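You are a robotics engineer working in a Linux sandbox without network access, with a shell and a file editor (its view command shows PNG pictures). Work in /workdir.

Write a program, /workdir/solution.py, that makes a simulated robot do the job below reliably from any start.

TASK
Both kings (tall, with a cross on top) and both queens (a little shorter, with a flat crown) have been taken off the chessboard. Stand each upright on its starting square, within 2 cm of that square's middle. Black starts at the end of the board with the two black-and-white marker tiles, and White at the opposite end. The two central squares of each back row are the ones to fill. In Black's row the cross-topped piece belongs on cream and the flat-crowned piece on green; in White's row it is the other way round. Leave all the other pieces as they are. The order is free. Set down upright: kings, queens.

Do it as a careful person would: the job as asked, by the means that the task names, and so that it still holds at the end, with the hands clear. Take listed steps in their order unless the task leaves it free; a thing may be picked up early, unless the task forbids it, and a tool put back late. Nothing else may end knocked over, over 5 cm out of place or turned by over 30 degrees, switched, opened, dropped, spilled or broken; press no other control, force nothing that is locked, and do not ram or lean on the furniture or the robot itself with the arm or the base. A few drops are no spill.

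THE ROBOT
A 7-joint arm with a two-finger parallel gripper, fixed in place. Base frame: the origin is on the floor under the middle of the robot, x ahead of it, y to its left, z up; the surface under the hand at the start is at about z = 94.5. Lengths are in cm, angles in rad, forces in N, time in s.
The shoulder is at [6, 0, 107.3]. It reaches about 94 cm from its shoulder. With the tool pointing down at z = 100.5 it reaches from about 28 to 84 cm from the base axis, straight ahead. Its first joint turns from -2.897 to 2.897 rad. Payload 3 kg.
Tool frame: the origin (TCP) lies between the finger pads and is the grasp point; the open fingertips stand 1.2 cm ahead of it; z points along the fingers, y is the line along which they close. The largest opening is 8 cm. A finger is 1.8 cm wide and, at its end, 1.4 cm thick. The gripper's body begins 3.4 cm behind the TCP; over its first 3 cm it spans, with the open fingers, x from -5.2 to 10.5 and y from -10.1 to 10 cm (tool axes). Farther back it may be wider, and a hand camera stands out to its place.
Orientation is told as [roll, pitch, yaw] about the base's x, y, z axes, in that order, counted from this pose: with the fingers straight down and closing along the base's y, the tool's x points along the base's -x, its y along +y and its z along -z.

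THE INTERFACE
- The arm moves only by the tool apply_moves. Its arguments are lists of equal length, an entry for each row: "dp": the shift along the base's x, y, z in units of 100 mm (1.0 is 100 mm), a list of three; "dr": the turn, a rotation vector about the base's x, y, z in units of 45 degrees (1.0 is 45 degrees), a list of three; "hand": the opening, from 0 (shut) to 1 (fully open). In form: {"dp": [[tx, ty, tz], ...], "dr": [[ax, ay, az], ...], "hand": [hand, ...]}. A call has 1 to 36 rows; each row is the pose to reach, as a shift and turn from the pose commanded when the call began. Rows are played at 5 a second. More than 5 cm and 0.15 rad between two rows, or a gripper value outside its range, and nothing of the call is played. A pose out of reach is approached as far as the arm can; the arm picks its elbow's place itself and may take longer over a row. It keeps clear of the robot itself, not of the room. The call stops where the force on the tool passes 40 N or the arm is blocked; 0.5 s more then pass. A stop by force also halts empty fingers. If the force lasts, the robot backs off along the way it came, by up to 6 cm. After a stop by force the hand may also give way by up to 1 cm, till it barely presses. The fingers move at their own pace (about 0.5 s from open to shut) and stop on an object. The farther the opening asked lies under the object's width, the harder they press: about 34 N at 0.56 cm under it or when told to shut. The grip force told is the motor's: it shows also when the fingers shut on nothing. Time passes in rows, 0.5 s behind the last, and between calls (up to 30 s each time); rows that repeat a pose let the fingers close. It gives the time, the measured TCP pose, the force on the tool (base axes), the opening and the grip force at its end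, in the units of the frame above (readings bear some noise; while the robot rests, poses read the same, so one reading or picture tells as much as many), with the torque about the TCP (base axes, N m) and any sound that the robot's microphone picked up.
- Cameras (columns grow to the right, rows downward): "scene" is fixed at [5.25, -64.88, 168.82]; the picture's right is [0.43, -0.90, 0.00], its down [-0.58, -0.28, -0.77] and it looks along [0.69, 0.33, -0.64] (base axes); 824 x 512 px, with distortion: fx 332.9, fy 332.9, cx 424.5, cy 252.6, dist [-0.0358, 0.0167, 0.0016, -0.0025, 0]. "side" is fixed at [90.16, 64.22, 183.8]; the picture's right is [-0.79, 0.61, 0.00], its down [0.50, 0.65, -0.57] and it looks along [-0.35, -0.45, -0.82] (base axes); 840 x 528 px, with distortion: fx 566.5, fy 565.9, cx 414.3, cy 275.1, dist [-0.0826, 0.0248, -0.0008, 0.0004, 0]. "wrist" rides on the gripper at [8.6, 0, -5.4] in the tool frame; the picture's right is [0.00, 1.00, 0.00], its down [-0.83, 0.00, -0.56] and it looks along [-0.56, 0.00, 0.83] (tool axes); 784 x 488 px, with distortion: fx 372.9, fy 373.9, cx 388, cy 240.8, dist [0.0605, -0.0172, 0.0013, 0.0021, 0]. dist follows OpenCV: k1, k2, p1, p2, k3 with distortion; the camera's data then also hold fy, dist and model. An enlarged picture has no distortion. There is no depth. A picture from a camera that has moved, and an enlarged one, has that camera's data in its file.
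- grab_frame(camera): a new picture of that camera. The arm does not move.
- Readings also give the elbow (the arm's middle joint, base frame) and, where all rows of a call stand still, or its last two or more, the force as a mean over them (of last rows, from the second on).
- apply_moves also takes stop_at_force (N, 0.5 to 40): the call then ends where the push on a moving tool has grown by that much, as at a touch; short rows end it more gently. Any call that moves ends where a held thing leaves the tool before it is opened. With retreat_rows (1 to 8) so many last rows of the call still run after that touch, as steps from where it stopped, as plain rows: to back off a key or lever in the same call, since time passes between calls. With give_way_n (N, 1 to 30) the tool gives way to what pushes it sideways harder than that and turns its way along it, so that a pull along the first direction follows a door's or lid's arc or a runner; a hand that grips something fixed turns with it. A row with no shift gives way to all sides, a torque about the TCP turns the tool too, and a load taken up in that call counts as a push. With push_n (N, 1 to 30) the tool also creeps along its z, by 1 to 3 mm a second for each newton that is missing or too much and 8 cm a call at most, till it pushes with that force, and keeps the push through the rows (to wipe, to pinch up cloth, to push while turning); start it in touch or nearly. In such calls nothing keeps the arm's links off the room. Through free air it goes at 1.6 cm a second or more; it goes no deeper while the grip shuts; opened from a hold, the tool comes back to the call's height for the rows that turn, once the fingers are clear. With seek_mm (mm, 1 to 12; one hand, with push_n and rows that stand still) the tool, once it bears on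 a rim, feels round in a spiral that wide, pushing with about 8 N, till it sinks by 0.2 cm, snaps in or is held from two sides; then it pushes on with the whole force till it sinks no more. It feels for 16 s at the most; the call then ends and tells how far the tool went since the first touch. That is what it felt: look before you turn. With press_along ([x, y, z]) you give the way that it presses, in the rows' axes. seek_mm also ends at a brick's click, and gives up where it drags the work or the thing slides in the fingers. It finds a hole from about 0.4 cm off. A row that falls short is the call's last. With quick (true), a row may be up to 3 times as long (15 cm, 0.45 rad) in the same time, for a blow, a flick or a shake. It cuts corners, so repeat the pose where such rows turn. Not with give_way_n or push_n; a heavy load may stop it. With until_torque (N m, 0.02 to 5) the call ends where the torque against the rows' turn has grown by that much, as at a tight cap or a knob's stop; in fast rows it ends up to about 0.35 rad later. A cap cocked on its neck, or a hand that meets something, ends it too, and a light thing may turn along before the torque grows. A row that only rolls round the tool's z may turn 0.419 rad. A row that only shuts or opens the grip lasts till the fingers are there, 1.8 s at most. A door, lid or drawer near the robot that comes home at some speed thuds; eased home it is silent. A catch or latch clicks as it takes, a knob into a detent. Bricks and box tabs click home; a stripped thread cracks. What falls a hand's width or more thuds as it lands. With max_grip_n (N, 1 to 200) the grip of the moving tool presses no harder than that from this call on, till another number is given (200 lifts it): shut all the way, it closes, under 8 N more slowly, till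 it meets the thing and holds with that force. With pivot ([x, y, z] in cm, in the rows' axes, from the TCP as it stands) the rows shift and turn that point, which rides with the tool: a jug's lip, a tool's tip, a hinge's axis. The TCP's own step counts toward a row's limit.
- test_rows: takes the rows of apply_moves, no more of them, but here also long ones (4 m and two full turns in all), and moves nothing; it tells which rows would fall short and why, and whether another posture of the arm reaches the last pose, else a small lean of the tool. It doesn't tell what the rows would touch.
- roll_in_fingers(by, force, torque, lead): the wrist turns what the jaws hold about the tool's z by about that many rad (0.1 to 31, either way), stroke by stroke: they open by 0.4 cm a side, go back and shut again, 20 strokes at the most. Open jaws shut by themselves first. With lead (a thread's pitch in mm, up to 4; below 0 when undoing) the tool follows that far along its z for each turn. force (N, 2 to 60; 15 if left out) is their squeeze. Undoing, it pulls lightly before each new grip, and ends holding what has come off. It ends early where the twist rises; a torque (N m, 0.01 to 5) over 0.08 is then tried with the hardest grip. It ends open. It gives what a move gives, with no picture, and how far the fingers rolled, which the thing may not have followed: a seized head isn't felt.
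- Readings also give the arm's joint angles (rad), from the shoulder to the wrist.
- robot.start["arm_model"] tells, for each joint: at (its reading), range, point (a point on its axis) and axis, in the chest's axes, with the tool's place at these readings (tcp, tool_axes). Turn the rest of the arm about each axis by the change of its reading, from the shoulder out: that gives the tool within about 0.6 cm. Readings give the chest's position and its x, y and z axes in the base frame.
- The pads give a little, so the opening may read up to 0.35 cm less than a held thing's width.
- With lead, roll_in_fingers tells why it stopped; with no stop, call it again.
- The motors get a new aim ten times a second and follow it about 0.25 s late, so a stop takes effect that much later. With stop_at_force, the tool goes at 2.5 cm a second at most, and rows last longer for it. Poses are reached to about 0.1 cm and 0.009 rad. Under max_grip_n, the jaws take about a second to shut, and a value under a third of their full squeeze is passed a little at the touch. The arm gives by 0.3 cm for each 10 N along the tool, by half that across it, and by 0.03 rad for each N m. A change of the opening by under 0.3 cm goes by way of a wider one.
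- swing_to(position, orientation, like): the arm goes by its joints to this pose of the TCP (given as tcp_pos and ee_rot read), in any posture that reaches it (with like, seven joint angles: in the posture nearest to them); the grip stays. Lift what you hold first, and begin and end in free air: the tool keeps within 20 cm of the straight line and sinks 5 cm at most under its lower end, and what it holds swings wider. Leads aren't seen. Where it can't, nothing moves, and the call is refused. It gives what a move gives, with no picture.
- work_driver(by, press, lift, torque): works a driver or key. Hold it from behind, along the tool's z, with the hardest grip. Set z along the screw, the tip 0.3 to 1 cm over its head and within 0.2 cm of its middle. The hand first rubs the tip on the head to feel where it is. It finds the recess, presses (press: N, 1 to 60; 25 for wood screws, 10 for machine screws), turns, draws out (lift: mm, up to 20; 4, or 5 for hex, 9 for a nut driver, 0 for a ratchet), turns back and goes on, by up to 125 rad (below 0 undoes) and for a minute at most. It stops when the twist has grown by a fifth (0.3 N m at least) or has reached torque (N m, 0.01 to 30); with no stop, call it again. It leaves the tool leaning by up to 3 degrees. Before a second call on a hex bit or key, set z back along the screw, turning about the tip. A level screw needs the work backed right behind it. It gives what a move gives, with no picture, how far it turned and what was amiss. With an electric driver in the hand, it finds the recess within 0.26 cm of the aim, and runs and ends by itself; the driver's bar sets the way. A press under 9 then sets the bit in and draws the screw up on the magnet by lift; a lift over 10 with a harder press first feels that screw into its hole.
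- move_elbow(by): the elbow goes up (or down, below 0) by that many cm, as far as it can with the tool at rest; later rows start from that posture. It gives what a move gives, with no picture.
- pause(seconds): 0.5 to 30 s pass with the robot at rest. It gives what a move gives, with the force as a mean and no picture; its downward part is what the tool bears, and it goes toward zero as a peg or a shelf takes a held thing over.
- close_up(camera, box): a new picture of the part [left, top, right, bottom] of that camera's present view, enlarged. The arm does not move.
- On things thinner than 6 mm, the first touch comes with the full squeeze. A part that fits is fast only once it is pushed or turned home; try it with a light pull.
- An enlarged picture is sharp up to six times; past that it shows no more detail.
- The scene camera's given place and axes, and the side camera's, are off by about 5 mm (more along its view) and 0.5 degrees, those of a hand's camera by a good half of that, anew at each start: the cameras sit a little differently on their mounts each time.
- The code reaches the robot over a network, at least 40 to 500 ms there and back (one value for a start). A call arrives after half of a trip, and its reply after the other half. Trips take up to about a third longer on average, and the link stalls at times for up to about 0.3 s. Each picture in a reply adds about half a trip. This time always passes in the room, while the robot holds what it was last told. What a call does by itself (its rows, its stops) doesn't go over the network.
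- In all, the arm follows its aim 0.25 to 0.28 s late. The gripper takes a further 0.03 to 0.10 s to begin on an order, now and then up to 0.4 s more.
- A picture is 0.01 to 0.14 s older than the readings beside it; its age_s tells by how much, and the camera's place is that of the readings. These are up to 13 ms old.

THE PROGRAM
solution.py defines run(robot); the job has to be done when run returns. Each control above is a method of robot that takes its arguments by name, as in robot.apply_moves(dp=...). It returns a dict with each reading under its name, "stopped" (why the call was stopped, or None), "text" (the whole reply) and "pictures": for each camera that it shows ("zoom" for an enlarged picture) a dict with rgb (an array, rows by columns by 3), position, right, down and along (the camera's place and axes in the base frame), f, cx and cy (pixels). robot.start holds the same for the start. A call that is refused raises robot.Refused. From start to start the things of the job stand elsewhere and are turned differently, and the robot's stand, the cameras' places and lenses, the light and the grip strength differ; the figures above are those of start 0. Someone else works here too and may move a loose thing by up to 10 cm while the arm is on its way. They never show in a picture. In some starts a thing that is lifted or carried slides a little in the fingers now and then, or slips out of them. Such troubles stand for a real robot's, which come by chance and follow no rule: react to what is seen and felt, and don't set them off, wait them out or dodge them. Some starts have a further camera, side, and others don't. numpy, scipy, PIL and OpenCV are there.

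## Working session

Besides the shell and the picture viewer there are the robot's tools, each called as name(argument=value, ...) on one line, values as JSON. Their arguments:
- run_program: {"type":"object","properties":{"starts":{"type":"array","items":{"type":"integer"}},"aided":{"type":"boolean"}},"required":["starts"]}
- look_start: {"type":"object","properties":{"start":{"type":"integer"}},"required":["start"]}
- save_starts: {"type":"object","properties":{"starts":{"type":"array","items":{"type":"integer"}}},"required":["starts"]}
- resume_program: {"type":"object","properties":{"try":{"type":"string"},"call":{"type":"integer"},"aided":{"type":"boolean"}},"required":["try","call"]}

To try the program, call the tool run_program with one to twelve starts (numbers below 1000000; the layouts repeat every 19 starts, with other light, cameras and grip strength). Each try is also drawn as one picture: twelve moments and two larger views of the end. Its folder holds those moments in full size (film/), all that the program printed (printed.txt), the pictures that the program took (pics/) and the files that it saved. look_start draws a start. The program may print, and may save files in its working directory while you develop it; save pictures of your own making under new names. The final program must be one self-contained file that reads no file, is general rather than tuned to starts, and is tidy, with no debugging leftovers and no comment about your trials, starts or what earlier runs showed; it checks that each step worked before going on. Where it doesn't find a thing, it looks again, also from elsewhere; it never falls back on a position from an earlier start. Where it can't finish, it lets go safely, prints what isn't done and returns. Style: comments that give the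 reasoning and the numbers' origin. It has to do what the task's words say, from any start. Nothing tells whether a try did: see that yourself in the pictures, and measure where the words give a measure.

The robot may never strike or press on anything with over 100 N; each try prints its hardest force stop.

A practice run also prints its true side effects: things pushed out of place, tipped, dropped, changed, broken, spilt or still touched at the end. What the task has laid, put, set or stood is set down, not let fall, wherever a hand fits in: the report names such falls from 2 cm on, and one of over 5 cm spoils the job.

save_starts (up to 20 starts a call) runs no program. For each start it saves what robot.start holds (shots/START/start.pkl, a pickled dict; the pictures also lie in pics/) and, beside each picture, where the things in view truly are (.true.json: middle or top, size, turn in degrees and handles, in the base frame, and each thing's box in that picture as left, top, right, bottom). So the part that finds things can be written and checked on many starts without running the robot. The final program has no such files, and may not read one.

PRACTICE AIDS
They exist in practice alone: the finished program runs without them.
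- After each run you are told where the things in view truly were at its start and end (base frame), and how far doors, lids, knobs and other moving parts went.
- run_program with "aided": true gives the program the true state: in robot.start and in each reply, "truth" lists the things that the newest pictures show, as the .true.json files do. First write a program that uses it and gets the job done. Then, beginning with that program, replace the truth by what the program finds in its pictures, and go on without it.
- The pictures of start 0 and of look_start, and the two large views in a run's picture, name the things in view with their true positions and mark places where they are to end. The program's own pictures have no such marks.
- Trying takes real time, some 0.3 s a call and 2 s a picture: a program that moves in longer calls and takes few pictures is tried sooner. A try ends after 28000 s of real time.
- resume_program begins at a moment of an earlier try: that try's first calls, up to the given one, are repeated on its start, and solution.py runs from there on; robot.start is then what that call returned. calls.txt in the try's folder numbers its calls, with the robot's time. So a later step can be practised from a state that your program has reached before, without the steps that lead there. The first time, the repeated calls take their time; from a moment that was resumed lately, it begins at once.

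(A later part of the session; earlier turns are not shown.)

```bash
cd /workdir && ls && cat build.sh && wc -l src/*.py && cat src/a_head.py src/b_geom.py src/c_v_view.py
```

```text
bak
base.py
build.sh
dev.py
dump.py
edit.py
exp1.py
kin.py
layouts.py
lib.py
overlay.py
pics
prof.py
runs
sheet.py
shots
slides.py
solution.py
src
start0
summ.py
t1.py
t10.py
t11.py
t12.py
t13.py
t14.py
t15.py
t16.py
t17.py
t18.py
t19.py
t2.py
t20.py
t21.py
t3.py
t4.py
t5.py
t6.py
t7.py
t8.py
t9.py
t_sag.py
v
#!/bin/bash
cd /workdir
if [ "$1" = final ]; then cat src/[a-f]_*.py > solution.py; else cat src/[a-f]_*.py src/spy.py $2 > solution.py; fi
python3 -c "import ast;ast.parse(open('solution.py').read())" && wc -l solution.py
   45 src/a_head.py
  248 src/b_geom.py
   55 src/c_v_view.py
  148 src/c_w_board.py
  173 src/c_x_piece.py
  204 src/d_plan.py
  108 src/e_arm.py
  298 src/f_job.py
   66 src/spy.py
   22 src/x_grip.py
 1367 total
"""Stand both kings and both queens on their starting squares.

The hand camera finds the board and the loose pieces, a model of the whole arm picks grips and
an order that touch nothing else, and every piece is looked at before it is taken, while it is
held and after it is let go.  Lengths are in cm, in the base frame; angles are in rad unless a
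name or a comment says degrees.
"""
import functools
import itertools
from dataclasses import dataclass, field, replace

import cv2
import numpy as np
from scipy.optimize import least_squares
from scipy.spatial.transform import Rotation

UP = np.array([0.0, 0.0, 1.0])

# ---------------------------------------------------------------------------------------------
# The chess set (sizes measured in close pictures)
# ---------------------------------------------------------------------------------------------
TABLE_Z = 94.5          # from the robot's description; the board's measured height refines it
BOARD_RISE = 3.6        # playing surface above the table
SQUARE = 3.92           # pitch of the squares
FRAME = 18.2            # from the board's middle to the outside of its red frame

# Turned outlines as (height, radius).  The king's cross counts as its upright bar only.
PROFILE = {
    "king": np.array([(0, 1.5), (0.2, 1.6), (0.4, 1.56), (0.45, 1.42), (0.7, 1.4), (0.76, 1.17),
                      (2, 0.87), (3.5, 0.59), (5, 0.49), (6, 0.54), (6.25, 0.77), (6.38, 0.86),
                      (6.55, 0.77), (6.75, 0.6), (7.3, 0.78), (7.72, 0.9), (8.1, 0.73),
                      (8.4, 0.22), (9.6, 0.2)]),
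    "queen": np.array([(0, 1.5), (0.2, 1.6), (0.4, 1.56), (0.45, 1.42), (0.7, 1.4), (0.76, 1.17),
                       (2, 0.84), (3.5, 0.54), (5, 0.44), (6.3, 0.48), (6.7, 0.67), (6.82, 0.73),
                       (6.95, 0.7), (7.1, 0.66), (7.52, 0.84), (8.3, 1.11), (8.45, 1.06),
                       (8.6, 0.8)]),
}
# Balls (height, radius) that wrap a piece, for keeping clear of it.  "other" wraps any of the
# smaller pieces: the bishop is the tallest (7.9), and no head but a knight's is over 2 wide.
WRAP = {
    "king": [(0.6, 1.65), (2.2, 1.1), (3.6, 0.9), (5, 0.9), (6.4, 1.0), (7.7, 1.0), (9.05, 0.75)],
    "queen": [(0.6, 1.65), (2.2, 1.1), (3.6, 0.9), (5, 0.9), (6.4, 0.9), (7.9, 1.25)],
    "other": [(0.6, 1.55), (2.6, 1.3), (4.2, 1.2), (5.6, 1.2), (6.8, 1.15)],
}
LYING_DIP = 0.08        # a lying piece rests on foot and head, so its axis slopes down


def unit(v):
    return v / np.maximum(np.linalg.norm(v, axis=-1, keepdims=True), 1e-9)


def heading(angle):
    """Level unit vector(s) at this angle from the base's x."""
    angle = np.asarray(angle, float)
    return np.stack([np.cos(angle), np.sin(angle), np.zeros_like(angle)], -1)


def turn(rotvec):
    return Rotation.from_rotvec(rotvec).as_matrix()


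def box_distance(points, middle, half):
    """Distance of points from an axis-parallel box, negative inside."""
    out = np.abs(points - middle) - half
    return np.linalg.norm(np.maximum(out, 0), axis=-1) + np.minimum(out.max(-1), 0)


@dataclass(eq=False)
class Piece:
    colour: str
    kind: str
    foot: np.ndarray = None                                  # middle of its underside
    axis: np.ndarray = field(default_factory=UP.copy)        # from the foot to the top
    score: float = 0.0                                       # how well pictures bear it out

    @property
    def name(self):
        return f"{self.colour} {self.kind}"

    @property
    def standing(self):
        return self.axis[2] > 0.9

    def point(self, height):
        return self.foot + height * self.axis

    def overlaps(self, other):
        """Whether both are one and the same: two middles can't be nearer than a foot is wide."""
        return np.linalg.norm((self.point(4) - other.point(4))[:2]) < 2.5

    def balls(self):
        return np.array([(*self.point(h), r) for h, r in WRAP[self.kind]])


@dataclass(eq=False)
class Board:
    """Its y axis runs from White's end to Black's, its x axis along the rows."""
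    middle: np.ndarray
    yaw: float
    green: int = 0          # (file + row) % 2 of the green squares, both counted from 0
    empty: frozenset = frozenset()      # squares that were seen to be bare

    @property
    def axes(self):
        return turn(self.yaw * UP)

    @property
    def table_z(self):
        return self.middle[2] - BOARD_RISE

    def to_base(self, x, y):
        x, y = np.broadcast_arrays(x, y)
        return self.middle + np.stack([x, y, np.zeros(x.shape)], -1) @ self.axes.T

    def to_board(self, points):
        return (points - self.middle) @ self.axes

    def square(self, file, row):
        return self.to_base((file - 3.5) * SQUARE, (row - 3.5) * SQUARE)

    def home(self, piece):
        """White's king and Black's queen belong on green, the other two on cream."""
        row = 0 if piece.colour == "white" else 7
        on_green = (piece.colour == "white") == (piece.kind == "king")
        file = next(f for f in (3, 4) if ((f + row) % 2 == self.green) == on_green)
        return self.square(file, row)

    def distance(self, points):
        """Distance from the board's slab, taken to reach down to the table."""
        return box_distance(self.to_board(points), -2 * UP, np.array([FRAME, FRAME, 2.2]))

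    def balls(self):
        """The other pieces: every square counts as taken unless it was seen bare."""
        free = self.empty | {(3, 0), (4, 0), (3, 7), (4, 7)}
        return np.vstack([Piece("", "other", self.square(*at)).balls()
                          for at in itertools.product(range(8), repeat=2) if at not in free])


# ---------------------------------------------------------------------------------------------
# The arm's shape and reach
# ---------------------------------------------------------------------------------------------
SHOULDER = np.array([6.0, 0.0, 107.3])
TOOL_DOWN = np.diag([-1.0, 1.0, -1.0])      # the tool's axes when its orientation reads zero
# Per joint: offset, length, twist (modified Denavit-Hartenberg), then the sign and the zero of
# its reading.  They reproduce the points and axes in robot.start["arm_model"].
LINKS = [(0, 0, 0, 1, 0), (0, 0, -np.pi / 2, 1, 0), (0, 31.6, np.pi / 2, 1, 0),
         (8.25, 0, np.pi / 2, -1, 0), (-8.25, 38.4, -np.pi / 2, 1, 0),
         (0, 0, np.pi / 2, -1, np.pi), (8.8, 20.7, np.pi / 2, 1, np.pi)]
# The joints' ranges, less about 0.15 because the arm's own posture strays from the planned one.
# The shoulder leans back only as far as near grips need; the elbow ends where the arm is straight.
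JOINT_MIN = np.array([-2.7, -1.0, -2.7, 0.47, -2.7, -0.42, -3.5])
JOINT_MAX = np.array([2.7, 1.6, 2.7, 2.88, 2.7, 2.97, 1.9])
# Balls (link, x, y, z, radius) around the links from the upper arm to the wrist, and boxes
# (middle, half size; tool axes) around the hand, fitted to the robot's outline in pictures.
ARM_BALLS = np.array([
    (1, 0, -13, 0, 6), (1, 0, -18, 0, 6), (2, 0, 0, -10, 6), (2, 2, 1.5, -6, 5.8),
    (2, 5, 3.5, -3, 5.8), (2, 8.25, 6, 0, 5.6), (2, 8.25, 2, 0, 5.6), (3, 0, 0, 2, 5.6),
    (3, 0, 0, 6, 5.6), (3, -4, 3, 3.5, 5.8), (3, -8.25, 6.5, 1, 5.8), (3, -8.25, 11, 0, 6),
    (4, 0, 0, -22, 6), (4, 0, 4, -18, 5.2), (4, 0, 2.5, -13, 5.2), (4, 0, 7.5, -13, 4),
    (4, 0, 4, -6.5, 5.2), (4, 0, 8.5, -7, 4), (4, 0, 8, 0, 5), (4, 0, 4, 0, 5.4),
    (5, 0, 0, 1, 5.2), (5, 4.4, 0, 0, 5.2), (5, 8.8, 3.5, 0, 5), (5, 8.8, -1.5, 0, 5),
    (6, 0, 0, -13.2, 4.8), (6, 0, -6.4, -12.2, 3.4)])
HAND_BOXES = np.array([
    [(0, 0, -5), (2.2, 10.2, 1.6)], [(0, 0, -8.7), (3.2, 10.4, 2.3)],       # body
    [(-3.6, 0, -5.9), (1.6, 1.6, 2.5)],                                     # block on its back
    [(8.8, 0, -5.9), (2.0, 1.6, 2.1)], [(5.5, 0, -8), (2.5, 0.7, 3)]])      # camera and bracket
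ARM_DOUBT = 0.5         # the links' places are less sure than the hand's
CORNERS = np.array(list(itertools.product((-1, 1), repeat=3)))


def hand_boxes(opening):
    """The hand's boxes with those of both pads and both fingers."""
    y = opening / 2
    fingers = [box for s in (-1, 1) for box in ([(0, s * (y + 0.7), 0.2), (0.9, 0.7, 1.0)],
                                                [(0, s * (y + 1.6), -2.1), (1.05, 1.0, 1.3)])]
    return np.concatenate([HAND_BOXES, fingers])


def link_frames(joints):
    """The seven links' frames (n, 7, 4, 4) for n postures; the last one is the tool's."""
    joints = np.atleast_2d(joints)
    frame = np.tile(np.eye(4), (len(joints), 1, 1))
    frame[:, :3, 3] = SHOULDER
    frames = []
    for (offset, length, twist, sign, zero), reading in zip(LINKS, joints.T):
        c, s = np.cos(sign * reading + zero), np.sin(sign * reading + zero)
        ct, st = np.cos(twist), np.sin(twist)
        step = np.zeros_like(frame)
        step[:, 0, 0], step[:, 0, 1] = c, -s
        step[:, 1, 0], step[:, 1, 1] = s * ct, c * ct
        step[:, 2, 0], step[:, 2, 1] = s * st, c * st
        step[:, 1:3, 2] = -st, ct
        step[:, :, 3] = offset, -length * st, length * ct, 1
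        frame = frame @ step
        frames.append(frame)
    return np.stack(frames, 1)


def bearing(points):
    """Direction of points as seen from the shoulder."""
    return np.arctan2(points[..., 1] - SHOULDER[1], points[..., 0] - SHOULDER[0])


def reach(points):
    return np.linalg.norm((points - SHOULDER)[..., :2], axis=-1)


def tool_axes(facing, lean):
    """The tool with its camera on the side `facing` and its fingertips swung up towards that
    side by `lean`.  The fingers always close along a level line, so they don't twist a piece."""
    facing, lean = np.broadcast_arrays(np.asarray(facing, float), np.asarray(lean, float))
    c, s = np.cos(lean)[..., None], np.sin(lean)[..., None]
    x, z = c * heading(facing) + s * UP, s * heading(facing) - c * UP
    return np.stack([x, np.cross(z, x), z], -1)


def solve_arm(positions, axes):
    """Postures for n tool poses with the elbow straight up (joint 3 at zero), and for each
    whether it exists.  Damped least squares, begun from a half-stretched arm."""
    positions, axes = np.reshape(positions, (-1, 3)), np.reshape(axes, (-1, 3, 3))
    joints = np.tile([0.0, 0.3, 0, 1.5, 0, 1.2, 0], (len(positions), 1))
    joints[:, 0] = bearing(positions)
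    roll = joints[:, 0] - np.arctan2(axes[:, 1, 1], axes[:, 0, 1]) + np.pi / 2
    low = (JOINT_MIN[6] + JOINT_MAX[6]) / 2 - np.pi
    joints[:, 6] = (roll - low) % (2 * np.pi) + low
    signs = np.array([link[3] for link in LINKS]) * [1, 1, 0, 1, 1, 1, 1]
    found = np.zeros(len(joints), bool)
    for _ in range(40):
        left = np.flatnonzero(~found)
        if not len(left):
            break
        frames = link_frames(joints[left])
        tcp, spin = frames[:, 6, :3, 3], frames[:, :, :3, 2] * signs[:, None]
        twist = Rotation.from_matrix(axes[left] @ frames[:, 6, :3, :3].transpose(0, 2, 1))
        # 30 cm of shift weigh as much as one radian.
        error = np.hstack([(positions[left] - tcp) / 30, twist.as_rotvec()])
        found[left] = np.linalg.norm(error, axis=1) < 0.001
        slope = np.concatenate([np.cross(spin, tcp[:, None] - frames[:, :, :3, 3]) / 30, spin], 2)
        normal = slope.transpose(0, 2, 1) @ slope + 2e-4 * np.eye(6)
        step = (slope @ np.linalg.solve(normal, error[..., None]))[..., 0]
        step *= np.minimum(1, 0.3 / (np.abs(step).max(1, keepdims=True) + 1e-9))
        joints[left] = np.clip(joints[left] + step, JOINT_MIN, JOINT_MAX)
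    return joints, found & (joints[:, 1] >= farthest_back(joints[:, 0]))


def farthest_back(first_joint):
    """How far the shoulder may lean back.  A mast stands behind the robot on its left, so the
    elbow has less room when the arm points to the front right."""
    return np.where((first_joint > -1.4) & (first_joint < -0.45), -0.82, JOINT_MIN[1])


def arm_centres(frames):
    links = frames[:, ARM_BALLS[:, 0].astype(int)]
    return (links[..., :3, :3] @ ARM_BALLS[:, 1:4, None])[..., 0] + links[..., :3, 3]


def body_points(joints, opening):
    """Per posture, points on the hand and in the arm, and how far the robot reaches round each."""
    frames, boxes = link_frames(joints), hand_boxes(opening)
    # Points along each box's long (y) edges, since an edge may meet the board between corners.
    edges = np.vstack([CORNERS * [1, t, 1] for t in (1, 0.6, 0.2)])
    local = (boxes[:, None, 0] + boxes[:, None, 1] * edges).reshape(-1, 3)
    hand = local @ frames[:, 6, :3, :3].transpose(0, 2, 1) + frames[:, 6, None, :3, 3]
    return (np.concatenate([hand, arm_centres(frames)], 1),
            np.r_[np.zeros(len(local)), ARM_BALLS[:, 4] + ARM_DOUBT])


def lowest(joints):
    """Per posture, the height above the table of the robot's lowest part.  Within 30 cm of the
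    shoulder there is only the upper arm, which can't get much higher and isn't counted."""
    points, radii = body_points(joints, 8.0)
    near = np.linalg.norm(points - SHOULDER, axis=-1) < 30
    return np.where(near & (radii > 0), np.inf, points[..., 2] - radii).min(1) - TABLE_Z


def room_from_ground(joints, opening, board):
    """Per posture, the least gap between the robot and the table or the board's slab."""
    points, radii = body_points(joints, opening)
    return (np.minimum(points[..., 2] - board.table_z, board.distance(points)) - radii).min(1)


def room_from_balls(joints, opening, balls):
    """Per posture, the least gap between the robot and any of the balls (x, y, z, radius)."""
    frames = link_frames(joints)
    if not len(balls):
        return np.full(len(frames), np.inf)
    local = (balls[:, :3] - frames[:, 6, None, :3, 3]) @ frames[:, 6, :3, :3]
    hand = np.min([box_distance(local, *box) for box in hand_boxes(opening)], 0)
    centres = arm_centres(frames)
    squares = ((centres ** 2).sum(-1)[..., None] + (balls[:, :3] ** 2).sum(-1)
               - 2 * centres @ balls[:, :3].T)
    arm = (np.sqrt(np.maximum(squares, 0)) - ARM_BALLS[:, 4, None]).min(1)
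    return (np.minimum(hand, arm - ARM_DOUBT) - balls[:, 3]).min(1)


# ---------------------------------------------------------------------------------------------
# Pictures
# ---------------------------------------------------------------------------------------------
def edge_field(log):
    """Per pixel, the direction across the edge there as a vector of twice its angle, so that it
    doesn't matter which side is lighter: in the steel table's glare a white piece is the darker.
    Its length goes from 0 in grain (slopes of 0.01) to 1 on a clear edge (0.1)."""
    down, right = np.gradient(cv2.GaussianBlur(log, (0, 0), 1.0), axis=(0, 1))
    doubled = np.dstack([(right ** 2 - down ** 2).mean(-1), (2 * right * down).mean(-1)])
    return doubled / ((right ** 2 + down ** 2).mean(-1, keepdims=True) + 0.03 ** 2)


class View:
    """A picture of the hand camera, freed of its distortion, and the camera's place."""

    def __init__(self, picture, arm):
        self.focus = np.array([picture["f"], picture.get("fy", picture["f"])])
        self.centre = np.array([picture["cx"], picture["cy"]])
        lens = np.diag([*self.focus, 1.0])
        lens[:2, 2] = self.centre
        bend = np.array(picture.get("dist", np.zeros(5)), float)
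        rgb = np.ascontiguousarray(picture["rgb"], np.uint8)
        self.told = (np.array(picture["position"], float),
                     np.array([picture[k] for k in ("right", "down", "along")], float).T)
        self.position, self.axes = self.told
        # Logarithms make contrasts the same in any light; the 12 keeps grain in the dark small.
        self.log = np.log(cv2.undistort(rgb, lens, bend).astype(np.float32) + 12)
        self.edges = edge_field(self.log)
        self.free = cv2.undistort(np.full(rgb.shape[:2], 255, np.uint8), lens, bend) // 255
        # The fingers hide what lies behind them; 0.3 wider covers the camera's error.
        for middle, half in hand_boxes(arm.width)[len(HAND_BOXES):]:
            corners = arm.position + (middle + (half + 0.3) * CORNERS) @ arm.axes.T
            cv2.fillConvexPoly(self.free, cv2.convexHull(self.project(corners).astype(np.int32)), 0)
        self.free = cv2.erode(self.free, np.ones((5, 5)), borderValue=0)

    def remount(self, error):
        """Applies the camera's error on its mount: a shift and a turn in its own axes."""
        position, axes = self.told
        self.position, self.axes = position + axes @ error[:3], axes @ turn(error[3:])

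    def project(self, points):
        """Pixels of points; those behind the camera land far outside the picture."""
        local = (points - self.position) @ self.axes
        pixels = local[..., :2] / np.maximum(local[..., 2:], 0.5) * self.focus + self.centre
        return np.where(local[..., 2:] > 0.5, pixels, -1e4)

    def sample(self, image, points):
        """The image's values where the points show, and whether they do."""
        pixels = self.project(points).astype(np.float32)
        rows = pixels.reshape(len(pixels), -1, 2)
        values = cv2.remap(image, rows, None, cv2.INTER_LINEAR)
        seen = cv2.remap(self.free, rows, None, cv2.INTER_NEAREST) > 0
        return values.reshape(pixels.shape[:-1] + image.shape[2:]), seen.reshape(pixels.shape[:-1])
```

```bash
cd /workdir && cat src/c_w_board.py src/c_x_piece.py
```

```text
# ---------------------------------------------------------------------------------------------
# Finding the board
# ---------------------------------------------------------------------------------------------
FIELD = 4 * SQUARE                      # from the board's middle to the edge of its squares
TILE_ROW, TILE_RISE = 19.1, 1.3         # the marker tiles: from the middle, and above the squares
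FARTHEST = 100                          # from the shoulder: nothing farther can be taken
SEARCH = [(-20.0, 115.0), (-105.0, 105.0)]      # the spans of x and y that are searched


def plane(x, y, z):
    """A grid of points: x grows along its columns and y along its rows."""
    return np.stack(np.broadcast_arrays(x[None, :], y[:, None], z), -1)


def mean_over_views(samples):
    """The mean of (values, seen) pairs over the views that see each point, else zero."""
    total = sum(values * seen for values, seen in samples)
    return (total / np.maximum(sum(seen * 1.0 for _, seen in samples), 1)).astype(np.float32)


def locate_board(views):
    """The board to about 1 cm and up to quarter turns: where a top view, pieced together from
    all pictures, best matches green and cream checks in a red frame."""
    step = 0.5
    x, y = (np.arange(*span, step) for span in SEARCH)
    points = plane(x, y, TABLE_Z + BOARD_RISE)
    reds, checks = [], []
    for view in views:
        log, seen = view.sample(view.log, points)
        reds.append((np.clip(log[..., 0] - log[..., 1:].max(-1) - 0.3, 0, 0.5) * 2, seen))
        light = log[..., 0]     # green is darkest in the red channel
        checks.append((np.clip(light - cv2.GaussianBlur(light, (0, 0), 5), -0.5, 0.5) * 2, seen))
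    red, check = mean_over_views(reds), mean_over_views(checks)
    offsets = np.arange(-54, 55) * step
    best = (0.6, None)          # the board scores 1.1 or more, anything else under 0.4
    for yaw in np.radians(np.arange(0, 90, 2)):
        local = plane(offsets, offsets, 0.0) @ turn(yaw * UP)
        out = np.abs(local).max(-1)
        frame, field_ = (out > FIELD) & (out < FRAME), out < FIELD
        squares = np.sign(np.sin(np.pi * local[..., :2] / SQUARE).prod(-1)) * field_
        score = (cv2.filter2D(red, -1, frame / frame.sum() - field_ / field_.sum())
                 + np.abs(cv2.filter2D(check, -1, squares / field_.sum())))
        row, column = np.unravel_index(score.argmax(), score.shape)
        if score[row, column] > best[0]:
            best = score[row, column], Board(points[row, column], yaw)
    return best[1]


def find_corners(view, board):
    """Inner corners of the checks that no piece hides: their places on the board, and pixels."""
    step, arm, play = 0.1, 8, 14        # cm a cell; cells to a pattern's edge; cells of search
    offsets = np.arange(-arm - play, arm + play + 1) * step
    ramp = np.clip(np.arange(-arm, arm + 1) / 1.5, -1, 1)
    pattern = np.outer(ramp, ramp).astype(np.float32)
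    places, pixels = [], []
    for x, y in itertools.product(np.arange(-3, 4) * SQUARE, repeat=2):
        patch, seen = view.sample(view.log[..., 0], board.to_base(x + offsets, y + offsets[:, None]))
        match = np.abs(cv2.matchTemplate(np.exp(patch), pattern, cv2.TM_CCOEFF_NORMED))
        match *= cv2.erode(seen.astype(np.uint8), np.ones(pattern.shape))[arm:-arm, arm:-arm]
        row, column = np.unravel_index(match.argmax(), match.shape)
        if match[row, column] > 0.9 and 0 < min(row, column) and max(row, column) < 2 * play:
            # The top of a parabola through the best match and its two neighbours.
            tops = [(c - a) / (2 * (2 * b - a - c) + 1e-6) for a, b, c in
                    (match[row, column - 1:column + 2], match[row - 1:row + 2, column])]
            shift = (np.array([column, row]) + tops - play) * step
            places.append((x, y))
            pixels.append(view.project(board.to_base(x + shift[0], y + shift[1])))
    return np.reshape(places, (-1, 2)), np.reshape(pixels, (-1, 2))


def measure_board(views, board):
    """Fits the board's place and the camera's error on its mount to the corners in all views.
    Returns both, or None if the pictures don't bear the board out."""
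    start, values = board, np.zeros(10)
    # The mount is off by about 0.3 cm and 0.3 degrees; the board's place is left free.
    doubt = np.array([50, 50, 50, 50, 0.3, 0.3, 0.3, 0.005, 0.005, 0.005])

    def apply(values):
        for view in views:
            view.remount(values[4:])
        return replace(start, middle=start.middle + values[:3], yaw=start.yaw + values[3])

    def misses(values):
        board = apply(values)
        return np.concatenate([(view.project(board.to_base(*places.T)) - pixels).ravel()
                               for view, (places, pixels) in zip(views, corners)])

    for _ in range(2):      # the second search starts from the first fit, so it finds more
        corners = [find_corners(view, board) for view in views]
        if sum(len(places) >= 10 for places, _ in corners) < 2:
            return None
        values = least_squares(lambda v: np.r_[misses(v) / 0.4, v / doubt], values,
                               loss="soft_l1", x_scale=[1, 1, 1, 0.03] + [1] * 3 + [0.03] * 3).x
        board = apply(values)
    return (board, values[4:]) if np.median(np.abs(misses(values))) < 1.0 else None


def board_in_place(view, board):
    """From above a back row ten or more corners show within 2 pixels of their places; with the
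    board shifted by half a square, none do."""
    places, pixels = find_corners(view, board)
    misses = np.linalg.norm(view.project(board.to_base(*places.T)) - pixels, axis=1)
    return (misses < 7).sum() >= 4


def tile_score(view, board):
    """How clearly a marker tile, a black square ring in a white one, shows along Black's end:
    the contrast of the two rings on the tile's second weakest side, for a piece may hide one."""
    step = 0.1
    points = board.to_base(np.arange(-24, 24, step), TILE_ROW + np.arange(-5, 5, step)[:, None])
    white, seen = view.sample(view.log.min(-1), points + TILE_RISE * UP)
    side = np.zeros((63, 63), np.float32)       # the tile is 6.2 wide, each of its rings 0.6
    side[1:5, 12:51], side[7:11, 12:51] = 1 / 156, -1 / 156
    sides = [cv2.matchTemplate(white, np.rot90(side, k).copy(), cv2.TM_CCORR) for k in range(4)]
    whole = cv2.erode(seen.astype(np.uint8), np.ones((41, 41)))[31:-31, 31:-31]
    return float((np.sort(sides, 0)[1] * whole).max())


def read_board(views, board):
    """Turns the board's axes so that Black's end is the one with the tiles, and notes which
    squares are green and which are bare.  None if no end clearly has the tiles."""
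    turned = [replace(board, yaw=board.yaw + k * np.pi / 2) for k in range(4)]
    scores = [max(tile_score(view, option) for view in views) for option in turned]
    if max(scores) < max(0.6, 1.3 * sorted(scores)[-2]):      # tiles score 1.5 or more
        return None
    board = turned[int(np.argmax(scores))]
    squares = np.array(list(itertools.product(range(8), repeat=2)))
    parity = squares.sum(1) % 2
    # Points that even a pawn's foot would cover.
    ring = np.vstack([r * heading(np.arange(12) * np.pi / 6) for r in (0.5, 0.85, 1.2)])
    points = board.square(*squares.T)[:, None] + ring
    bare, lighter = np.zeros(64, bool), 0.0
    for view in views:
        log, seen = view.sample(view.log, points)
        seen, colour = seen.all(1), np.median(log, 1)
        even = seen & (np.ptp(log.mean(-1), axis=1) < 0.15)
        if min((even & (parity == p)).sum() for p in (0, 1)) < 4:
            continue
        # Most even squares are bare, so their median is the square's own colour in this light.
        own = np.array([np.median(colour[even & (parity == p)], 0) for p in (0, 1)])
        lighter += own[1].mean() - own[0].mean()
        off = colour - own[parity]
        bare |= even & (np.abs(off.mean(1)) < 0.3) & (np.ptp(off, axis=1) < 0.08)
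    if not lighter:
        return None
    return replace(board, green=int(lighter < 0), empty=frozenset(map(tuple, squares[bare].tolist())))


# ---------------------------------------------------------------------------------------------
# Finding pieces by their outlines
# ---------------------------------------------------------------------------------------------
def doubled(tangents):
    """Directions across an outline with these tangents, in the form of `edge_field`."""
    x, y = unit(tangents).T
    return np.c_[y ** 2 - x ** 2, -2 * x * y]


def outline(piece, view, count):
    """Points of the piece that make up its outline in this view, their heights along it, and
    the directions across the outline.  None if the piece is out of the picture."""
    across = unit(np.cross(piece.axis, piece.foot - view.position))
    angles = np.arange(32)[:, None] * np.pi / 16
    circle = np.cos(angles) * across + np.sin(angles) * np.cross(piece.axis, across)
    heights, radii = PROFILE[piece.kind].T
    rings = piece.point(heights[:, None, None]) + radii[:, None, None] * circle
    pixels = view.project(rings)
    low, high = pixels.min((0, 1)), pixels.max((0, 1))
    if low.min() < -400 or high.min() < -50 or (low > np.add(view.free.shape[::-1], 50)).any():
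        return None
    # The body is drawn enlarged, slice by slice, and its border is traced.
    scale = 280 / (high - low).max()
    canvas = np.zeros((300, 300), np.uint8)
    drawn = np.rint((pixels - low) * scale + 10).astype(np.int32)
    for lower, upper in zip(drawn, drawn[1:]):
        cv2.fillConvexPoly(canvas, cv2.convexHull(np.vstack([lower, upper])), 1)
    border = cv2.findContours(canvas, cv2.RETR_EXTERNAL, cv2.CHAIN_APPROX_NONE)[0][0][:, 0]
    at = np.arange(count) * len(border) // count
    tangents = border[(at + 5) % len(border)] - border[at - 5]
    border = (border[at] - 10) / scale + low
    # Each point of the border lies as deep as the nearest point of the rings.
    nearest = ((border[:, None] - pixels.reshape(-1, 2)) ** 2).sum(-1).argmin(1)
    depths = (rings.reshape(-1, 3)[nearest] - view.position) @ view.axes[:, 2]
    rays = np.c_[(border - view.centre) / view.focus, np.ones(count)] @ view.axes.T
    points = view.position + depths[:, None] * rays
    return points, (points - piece.foot) @ piece.axis, doubled(tangents)


def agreement(piece, view, trials, count):
    """For trial changes (n, 6) of the piece's foot and axis: how well the picture's edges run
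    along its outline (1 all round, about 0 by chance), and the share of it that is in sight."""
    found = outline(piece, view, count)
    if found is None:
        return np.zeros((2, len(trials)))
    points, heights, across = found
    edges, seen = view.sample(view.edges, points + trials[:, None, :3]
                              + heights[:, None] * trials[:, None, 3:])
    return np.array([((edges * across).sum(-1) * seen).mean(1), seen.mean(1)])


def fit(piece, views, moves, stiffness=0.0):
    """The piece moved to where its outline fits best, with its score.  Each row of `moves` is
    the largest change of foot and axis to try in one direction; ever finer grids span them.
    Each cm that the foot moves has to gain `stiffness` in score."""
    count = 31 if len(moves) == 2 else 15
    steps = np.array(list(itertools.product(np.linspace(-1, 1, count), repeat=len(moves))))
    first = piece.foot
    for share in (1, 0.25, 0.08):
        trials = share * steps @ moves
        total, seen = sum(agreement(piece, view, trials, 80) for view in views)
        scores = total / np.maximum(seen, 0.8)      # a fifth of it may be out of sight
        moved = np.linalg.norm(piece.foot + trials[:, :3] - first, axis=1)
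        best = np.argmax(scores - stiffness * moved)
        piece = replace(piece, foot=piece.foot + trials[best, :3],
                        axis=unit(piece.axis + trials[best, 3:]), score=scores[best])
    return piece


def fit_resting(piece, views):
    """A piece at rest is sought up to 1.2 from where it is thought to be, well short of the next
    square; a lying one may also be turned about its middle."""
    moves = 1.2 * np.eye(2, 6)
    if not piece.standing:
        aside = 0.12 * np.cross(UP, piece.axis)
        moves = np.vstack([moves, np.r_[-4.3 * aside, aside]])
    return fit(piece, views, moves)


def fit_held(piece, view, arm):
    """A held piece may have slid along itself and swung about the pads.  One view tells these
    apart only roughly, so it takes clear edges to move the piece."""
    lever = (arm.position - piece.foot) @ piece.axis
    sideways, forward = arm.axes[:, 1], unit(np.cross(arm.axes[:, 1], piece.axis))
    swings = [np.r_[-lever * way, way] * angle for way, angle in ((forward, 0.15), (sideways, 0.1))]
    return fit(piece, [view], np.array([np.r_[1.7 * piece.axis, 0, 0, 0], *swings]), 0.12)


def lightness(piece, views):
    """The median grey level (0 to 255) down the middle of the piece."""
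    points = piece.point(np.linspace(0.5, 8, 16)[:, None])
    levels = [log[seen].mean(-1) for log, seen in (view.sample(view.log, points) for view in views)]
    return np.exp(np.median(np.concatenate(levels))) - 12


def identify(guess, views):
    """The king or queen that best explains the views near a guess.  Black pieces read under 50
    in any light, white ones over 90."""
    piece = max((fit_resting(replace(guess, kind=kind), views) for kind in PROFILE),
                key=lambda option: option.score)
    if piece.score > 0:
        piece.colour = "white" if lightness(piece, views) > 66 else "black"
    return piece


def peaks(scores, points, board):
    """Up to eight best spots of a map that lie beside the board, in reach and 3 cm apart."""
    scores = scores * (board.distance(points) > 1) * (reach(points) < FARTHEST)
    for _ in range(8):
        at = np.unravel_index(scores.argmax(), scores.shape)
        if scores[at] > 0.3:        # clutter gets this far, so each spot is looked at closely
            yield at
        scores[np.linalg.norm(points - points[at], axis=-1) < 3] = 0


def scan_standing(views, board):
    """Guesses at pieces that stand on the table: each kind's outline is tried every 0.3 cm."""
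    step, cell = 0.3, 27        # the outline is drawn anew every 27 steps
    feet = plane(*(np.arange(*span, step) for span in SEARCH), board.table_z)
    best = np.zeros(feet.shape[:2])
    for kind in PROFILE:
        total, weight = np.zeros((2,) + feet.shape[:2])
        for view in views:
            maps = np.zeros((2,) + feet.shape[:2], np.float32)
            for r, c in itertools.product(*(range(0, n, cell) for n in feet.shape[:2])):
                part = feet[r:r + cell, c:c + cell]
                middle = part.mean((0, 1))
                # Beyond 75 cm a stem is under 5 pixels wide.
                if reach(middle) < FARTHEST + 5 and np.linalg.norm(middle - view.position) < 75:
                    shifts = (part - middle).reshape(-1, 3)
                    found = agreement(Piece("", kind, middle), view, np.c_[shifts, 0 * shifts], 40)
                    maps[:, r:r + cell, c:c + cell] = found.reshape(2, *part.shape[:2])
            usable = maps[1] > 0.6
            total += cv2.dilate(maps[0], np.ones((3, 3))) * usable      # a view may be a step off
            weight += maps[1] * usable
        best = np.maximum(best, total / (weight + 0.3))     # several views count more than one
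    return [Piece("", "king", feet[at], score=best[at]) for at in peaks(best, feet, board)]


def scan_lying(views, board):
    """Guesses at pieces that lie on the table: their side outline is tried every 5 degrees on a
    top view at the height of their axis."""
    step, half = 0.15, 34
    points = plane(*(np.arange(*span, step) for span in SEARCH), board.table_z + 1.25)
    samples = []
    for view in views:
        log, seen = view.sample(view.log, points)
        # Only within 50 degrees of straight down does a lying piece keep its outline.
        steep = unit(view.position - points)[..., 2] > 0.64
        samples.append((edge_field(log), (seen & steep)[..., None]))
    edges = mean_over_views(samples)
    heights = np.linspace(0.1, 8.3, 42)
    radii = np.mean([np.interp(heights, *profile.T) for profile in PROFILE.values()], 0)
    end = np.linspace(-1.4, 1.4, 15)
    sides = [np.c_[heights, radii], np.c_[heights, -radii], np.c_[0 * end, end]]
    shape = np.vstack(sides) - (4.3, 0)
    tangents = np.vstack([np.gradient(side, axis=0) for side in sides])
    best, angles = np.zeros((2,) + points.shape[:2])
    for angle in np.radians(np.arange(0, 360, 5)):
        spin = turn(angle * UP)[:2, :2]
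        pattern = np.zeros((2 * half + 1, 2 * half + 1, 2), np.float32)
        columns, rows = np.rint(shape @ spin.T / step).astype(int).T + half
        pattern[rows, columns] = doubled(tangents @ spin.T) / len(shape)
        scores = sum(cv2.filter2D(edges[..., k], -1, pattern[..., k]) for k in (0, 1))
        angles[scores > best] = angle
        best = np.maximum(best, scores)
    guesses = []
    for at in peaks(best, points, board):
        axis = np.cos(LYING_DIP) * heading(angles[at]) - np.sin(LYING_DIP) * UP
        guesses.append(Piece("", "king", points[at] - 4.3 * axis, axis, best[at]))
    return guesses
```

```bash
cd /workdir && cat src/d_plan.py src/e_arm.py
```

```text
# ---------------------------------------------------------------------------------------------
# Planning
# ---------------------------------------------------------------------------------------------
# The fingers' opening: on the table 0.9 to each side of the widest head, and between the pieces
# on the board just 0.55 to each side of the piece's own.
OPENING, NARROW_OPENING = 4.0, {"king": 2.9, "queen": 3.3}
CARRY_RISE = BOARD_RISE + 12.0  # a carried foot above the table: 2.3 over a king on the board
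ENOUGH_ROOM = 1.5               # more than this is no safer: the hand is placed to about 0.2
REGRIP_COST = 0.45              # what a second grip must gain, in cm of room
# A grip is the pads' height along the piece and the hand's lean (degrees) from its axis.
# The lowest heights lie under the head's flare, which then can't slide through the pads, and
# just keep the hand's body (3.4 behind the pads) over the tallest piece.  Leaning adds reach.
GRIP_HEIGHTS = {"king": (6.7, 7.2, 7.9), "queen": (7.2, 7.95)}
LEANS = (-20, -10, 0, 10, 20, 25, 30, 35, 40, 45, 50, 55, 60)
# A lying piece is taken from nearly straight above, by its stem or under its head, and stood up
# with the hand nearly level.  Under 70 degrees the camera would touch the table at the taking.
LYING_GRIPS = list(itertools.product((5.2, 7.1), (70, 75, 80, 85)))


@dataclass
class Way:
    """One way for the hand to come to a piece.  Its path has four points: at carrying height,
    just above the pieces' tops, nearly there, and at the grip."""
    grip: tuple
    opening: float
    axes: np.ndarray
    path: np.ndarray
    worth: float        # its room in cm, less what speaks against it


class Ways:
    """All ways that the arm can reach for a piece where it is, or where it is to be."""

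    def __init__(self, piece, board, grips=None):
        if piece.standing:
            grips = grips or itertools.product(GRIP_HEIGHTS[piece.kind], LEANS)
            # A hand that leans far can only point away from the robot.
            grid = np.array([(height, lean, facing) for height, lean in grips for facing in
                             (range(-180, 180, 15) if lean < 20 else range(-48, 49, 8))], float)
            lean, facing = np.radians(grid[:, 1]), bearing(piece.foot) + np.radians(grid[:, 2])
            at = piece.point(grid[:, :1])
        else:
            grid = np.array(LYING_GRIPS, float)
            lean = np.radians(grid[:, 1] - 90) - LYING_DIP
            facing = np.full(len(grid), np.arctan2(piece.axis[1], piece.axis[0]))
            at = piece.point(grid[:, :1])
            at[:, 2] = board.table_z + 1.75     # leaves the fingertips 0.3 over the table
        # Between the pieces on the board the way is straight up.  On the table a leaning hand
        # also draws back as it rises, since the arm reaches less far up there.
        on_board = board.distance(piece.foot) < 0
        back = heading(facing) * np.sin(lean)[:, None] * (0 if on_board else 8)
        self.opening = NARROW_OPENING[piece.kind] if on_board else OPENING
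        top = np.c_[at[:, :2], board.table_z + CARRY_RISE + grid[:, 0]]
        path = np.stack([top - back, at + 5.5 * UP - 0.4 * back, at + 1.5 * UP, at], 1)
        axes = tool_axes(facing, lean)
        joints, found = solve_arm(path, np.repeat(axes, 4, 0))
        keep = found.reshape(-1, 4).all(1)
        self.grips, self.axes, self.path = grid[keep, :2], axes[keep], path[keep]
        self.feet = self.path - self.path[:, 3:] + piece.foot
        joints = joints.reshape(-1, 4, 7)[keep]
        self.joints = joints.reshape(-1, 7)
        self.fixed_room = np.minimum(
            room_from_ground(self.joints, self.opening, board) + (0 if piece.standing else 1),
            room_from_balls(self.joints, self.opening, board.balls())).reshape(-1, 4).min(1)
        # What speaks against a way, in cm of room: a leaning hand, a high grip, a stretched
        # elbow, and a wrist turned far from the middle of its range.
        self.cost = (0.6 * np.abs(lean[keep]) + 1.5 * (self.grips[:, 0] - grid[:, 0].min())
                     + np.maximum(0.8 - joints[:, :, 3].min(1), 0)
                     + 0.04 * np.abs(joints[:, 3, 6] + 0.8))
        self.rooms = {}

    def room_from(self, other):
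        """Each way's least gap from another king or queen."""
        key = (other.kind, *other.foot, *other.axis)
        if key not in self.rooms:
            balls = other.balls()
            gaps = room_from_balls(self.joints, self.opening, balls).reshape(-1, 4).min(1)
            # The held piece's foot travels the path too.  It is 1.6 wide, but needs 1 less of
            # room than the hand, since neighbours on the board stand as close as that.
            feet = np.concatenate([self.feet, (self.feet[:, 1:] + self.feet[:, :-1]) / 2], 1)
            passing = np.linalg.norm(feet[:, :, None] + 0.6 * UP - balls[:, :3], axis=-1)
            self.rooms[key] = np.minimum(gaps, (passing - balls[:, 3]).min((1, 2)) - 0.6)
        return self.rooms[key]

    def best(self, others, failed=()):
        """For each grip its best way, with these kings and queens about.  Ways like one that
        has failed count for less, so that a new attempt differs."""
        room = np.min([self.fixed_room] + [self.room_from(other) for other in others], 0)
        worth = np.minimum(room, ENOUGH_ROOM) + 0.03 * np.minimum(room, 5) - self.cost
        for way in failed:
            worth -= 0.3 * ((np.linalg.norm(self.path[:, 3] - way.path[3], axis=1) < 1.5)
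                            & (np.linalg.norm(self.axes - way.axes, axis=(1, 2)) < 0.5))
        best = {}
        for i in np.argsort(-worth):
            if room[i] > 0:
                grip = tuple(self.grips[i])
                best.setdefault(grip, Way(grip, self.opening, self.axes[i], self.path[i], worth[i]))
        return best


def top_worth(ways):
    return max((way.worth for way in ways.values()), default=-np.inf)


def best_pair(takes, puts):
    """The worth and the ways of the best transfer.  Both ways have the same grip, so the piece
    arrives upright; the worse of the two counts, and their sum settles ties."""
    pairs = [(takes[grip], puts[grip]) for grip in takes if grip in puts]
    worths = [min(a.worth, b.worth) + 0.01 * (a.worth + b.worth) for a, b in pairs]
    return (max(worths), *pairs[np.argmax(worths)]) if pairs else (-np.inf, None, None)


def choose_order(sources, targets, pieces, board):
    """The pieces that have ways in `sources`, in the order whose tightest steps are roomiest."""
    at_home = {p: replace(p, foot=board.home(p), axis=UP) for p in sources}

    @functools.cache
    def tightness(piece, done):
        others = [at_home[p] if p in done else p for p in pieces if p is not piece]
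        return sum(np.exp(-2 * max(top_worth(ways[piece].best(others)), -5))
                   for ways in (sources, targets))

    def cost(order):
        # Among orders that are as good, near pieces go first and so leave the arm's way.
        return sum(tightness(p, frozenset(order[:i])) - 1e-4 * i * reach(p.foot)
                   for i, p in enumerate(order))

    return min(itertools.permutations(sources), key=cost)


def free_spots(piece, others, board, stands, views):
    """Spots on the table where a piece may be put down for a new grip, the best first.  The
    table is sure to be there between the board and the `stands` where pieces were found."""
    angles, radii = (a.ravel() for a in np.meshgrid(np.arange(-14, 15) * 0.06, np.arange(44, 80, 4)))
    spots = SHOULDER + radii[:, None] * heading(bearing(piece.foot) + angles)
    spots[:, 2] = board.table_z
    sure = np.vstack([stands, board.to_base(*(FRAME * CORNERS[::2, :2].T))])
    hull = cv2.convexHull(sure[:, :2].astype(np.float32))
    outside = np.array([max(-cv2.pointPolygonTest(hull, spot[:2].tolist(), True), 0) for spot in spots])
    # A seam, a rim or the plate under the board would show as edges in every view.
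    disc = np.vstack([r * heading(np.arange(24) * np.pi / 12) for r in np.arange(0.5, 4.1, 0.25)])
    free = np.zeros(len(spots), bool)
    for view in views:
        edges, seen = view.sample(view.edges, spots[:, None] + disc)
        free |= seen.all(1) & ((np.linalg.norm(edges, axis=-1) > 0.3).mean(1) < 0.03)
    free &= (board.distance(spots) > 8) & (outside < 7)
    for other in others:
        free &= np.linalg.norm(spots - other.point(4.3), axis=1) > 10
    # At about 66 cm the hand can be upright as well as lean far.
    cost = 0.1 * outside + 0.03 * np.abs(radii - 66) + 0.5 * np.abs(angles)
    return [spots[i] for i in np.argsort(cost) if free[i]]


def choose_transfer(piece, takes, puts, others, board, spots):
    """Where to bring the piece next, and the ways to take it and to put it there: its square,
    or a free spot if two different grips do clearly better than one.  None if there is no way."""
    worth, take, put = best_pair(takes, puts)
    plan = take and (board.home(piece), take, put)
    enough = min(top_worth(takes), top_worth(puts)) - REGRIP_COST
    for spot in spots[:12]:
        if worth >= enough - 0.05:
            break
        there = replace(piece, foot=spot, axis=UP)
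        downs = Ways(there, board, list(takes)).best(others)
        grips = [grip for grip in downs if downs[grip].worth > takes[grip].worth - 1]
        if grips:
            grip = max(grips, key=lambda grip: takes[grip].worth)
            onward = best_pair(Ways(there, board).best(others), puts)[0]
            if min(takes[grip].worth, onward) - REGRIP_COST > worth:
                worth = min(takes[grip].worth, onward) - REGRIP_COST
                plan = spot, takes[grip], downs[grip]
    return plan


# The hand camera's place in the tool's axes, and how far it looks aside from the fingers.
CAMERA_PLACE = np.array([8.6, 0.0, -5.4])
CAMERA_ASIDE = np.radians(34)
SAFE_HEIGHT = 22        # above the table: well over the tallest thing on it, a box of 16 cm


def choose_look(targets, side, rise, distance, balls=np.zeros((0, 4)), earlier=()):
    """The tool pose that shows the hand camera the target points, or None.  It comes as near as
    it can to the wished side (degrees; 0 is from the robot), rise and distance while it stays
    high, keeps the balls out of the line of sight and differs from the `earlier` views."""
    target = np.mean(targets, 0)
    grid = np.array(list(itertools.product(np.radians(np.arange(-180, 180, 15)),
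                                           np.radians([-20, -10, 0, 10, 20]), (0, 5, 10, 15))))
    sides, rises = bearing(target) + np.radians(180 + side) + grid[:, 0], np.radians(rise) + grid[:, 1]
    sight = np.cos(rises)[:, None] * heading(sides) + np.sin(rises)[:, None] * UP
    axes = tool_axes(sides, rises + CAMERA_ASIDE - np.pi / 2)
    positions = target + (distance + grid[:, 2:]) * sight - axes @ CAMERA_PLACE
    joints, found = solve_arm(positions, axes)
    cost = np.abs(grid) @ [0.5, 2.0, 0.05] + np.maximum(0.8 - joints[:, 3], 0)
    for point in targets:
        offsets = balls[:, :3] - point
        aside = np.linalg.norm(np.cross(sight[:, None], offsets), axis=-1) - balls[:, 3]
        cost += 2 * ((aside < 0.6) & (sight @ offsets.T > 0)).any(1) / len(targets)
    for view in earlier:
        cost += 3 * (sight @ unit(view.position - target) > np.cos(np.radians(30)))
    cost[~found | (lowest(joints) < SAFE_HEIGHT)] = np.inf
    best = np.argmin(cost)
    return (positions[best], axes[best]) if np.isfinite(cost[best]) else None


# ---------------------------------------------------------------------------------------------
# Moving
# ---------------------------------------------------------------------------------------------
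class Setback(Exception):
    """A step didn't go as planned; the job looks again and plans anew."""


class Arm:
    """The robot's controls in terms of tool poses, with the newest readings."""

    def __init__(self, robot):
        self.robot = robot
        self.opening = min(robot.start["gripper_width"], 8.0)
        self._read(robot.start)
        self.aim = self.position, self.axes

    def _read(self, reply):
        self.position = np.array(reply["tcp_pos"], float)
        self.axes = Rotation.from_euler("xyz", reply["ee_rot"]).as_matrix() @ TOOL_DOWN
        self.joints = np.array(reply["joint angles"], float)
        self.width = reply["gripper_width"]

    def _call(self, control, goal, **arguments):
        """Runs a control that is to end at the goal pose.  Returns why it didn't, or None."""
        try:
            reply = control(**arguments)
        except self.robot.Refused as refusal:
            raise Setback(f"a move was refused ({refusal})") from refusal
        self._read(reply)
        off = np.linalg.norm(self.position - goal[0])
        # Rows count from the commanded pose: the one asked for, unless the call was cut short.
        short = reply["stopped"] or "out of reach" in reply["text"] or off > 0.8
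        self.aim = (self.position, self.axes) if short else goal
        return reply["stopped"] or ("it fell short" if off > 1.5 else None)

    def _play(self, positions, axes, **options):
        """Plays the poses as rows, 36 to a call."""
        for first in range(0, len(positions), 36):
            rows = slice(first, first + 36)
            shifts = (positions[rows] - self.aim[0]) / 10
            turns = Rotation.from_matrix(axes[rows] @ self.aim[1].T).as_rotvec() / (np.pi / 4)
            stopped = self._call(self.robot.apply_moves, (positions[rows][-1], axes[rows][-1]),
                                 dp=shifts.tolist(), dr=turns.tolist(),
                                 hand=[self.opening / 8] * len(shifts), **options)
            if stopped:
                return stopped
        return None

    def move(self, points, axes=None, step=2.0, **options):
        """Goes straight from point to point, `step` cm a row at most, and turns on the way.
        Returns why it ended early, or None."""
        corners = np.vstack([self.aim[0], points])
        axes = self.aim[1] if axes is None else axes
        twist = Rotation.from_matrix(axes @ self.aim[1].T).as_rotvec()
        legs = [np.linspace(a, b, int(np.linalg.norm(b - a) / step) + 2)[1:]
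                for a, b in zip(corners, corners[1:])]
        line = np.vstack([corners[:1], *legs])
        count = max(len(line) - 1, int(np.linalg.norm(twist) / 0.1) + 1)
        share = np.arange(1, count + 1) / count
        positions = np.stack([np.interp(share, np.linspace(0, 1, len(line)), c) for c in line.T], 1)
        return self._play(positions, turn(share[:, None] * twist) @ self.aim[1], **options)

    def must_move(self, points, axes=None, step=2.0, **options):
        stopped = self.move(points, axes, step, **options)
        if stopped:
            raise Setback(f"a move ended early ({stopped})")

    def settle(self, position):
        """Takes out the 0.1 to 0.4 cm that the arm is left off by after a longer move."""
        for _ in range(2):
            error = position - self.position
            if np.linalg.norm(error) > 0.12:
                self.must_move([self.aim[0] + error])
                self.aim = position, self.aim[1]

    def set_fingers(self, opening):
        """Three rows and the rest behind them outlast the fingers' lag and travel."""
        self.opening = opening
        for _ in range(2):      # a call may be cut short by news of an earlier slip
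            if not self._play(np.tile(self.aim[0], (3, 1)), np.tile(self.aim[1], (3, 1, 1))):
                break

    @property
    def holding(self):
        """The pieces are between 0.9 (stem) and 3.2 (foot) wide; the pads give up to 0.35."""
        return self.opening == 0 and 0.5 < self.width < 3.3

    def travel(self, position, axes):
        """Goes by the joints to a pose in free air.  Long swings are refused, so the big joints
        go 0.9 rad at a time; where the hand would sag on the way, the shoulder lifts it."""
        (goal,), (found,) = solve_arm(position, axes)
        if not found:
            raise Setback("a pose is out of reach")
        legs = int(np.abs(goal - self.joints)[:4].max() / 0.9) + 1
        for lift in (0, 0.1, 0.2, 0.3, 0.45):
            stops = np.linspace(self.joints, goal, max(legs, 3 if lift else 1) + 1)
            stops[1:-1, 1] = np.maximum(stops[1:-1, 1] - lift, farthest_back(stops[1:-1, 0]))
            heights = lowest(np.linspace(stops[:-1], stops[1:], 7, axis=1).reshape(-1, 7))
            if heights.min() > min(heights[0], heights[-1], SAFE_HEIGHT) - 0.5:
                break
        for joints, tool in zip(stops[1:], link_frames(stops[1:])[:, 6]):
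            angles = Rotation.from_matrix(tool[:3, :3] @ TOOL_DOWN).as_euler("xyz")
            stopped = self._call(self.robot.swing_to, (tool[:3, 3], tool[:3, :3]), like=joints.tolist(),
                                 position=tool[:3, 3].tolist(), orientation=angles.tolist())
            if stopped:
                raise Setback(f"a swing ended early ({stopped})")
```

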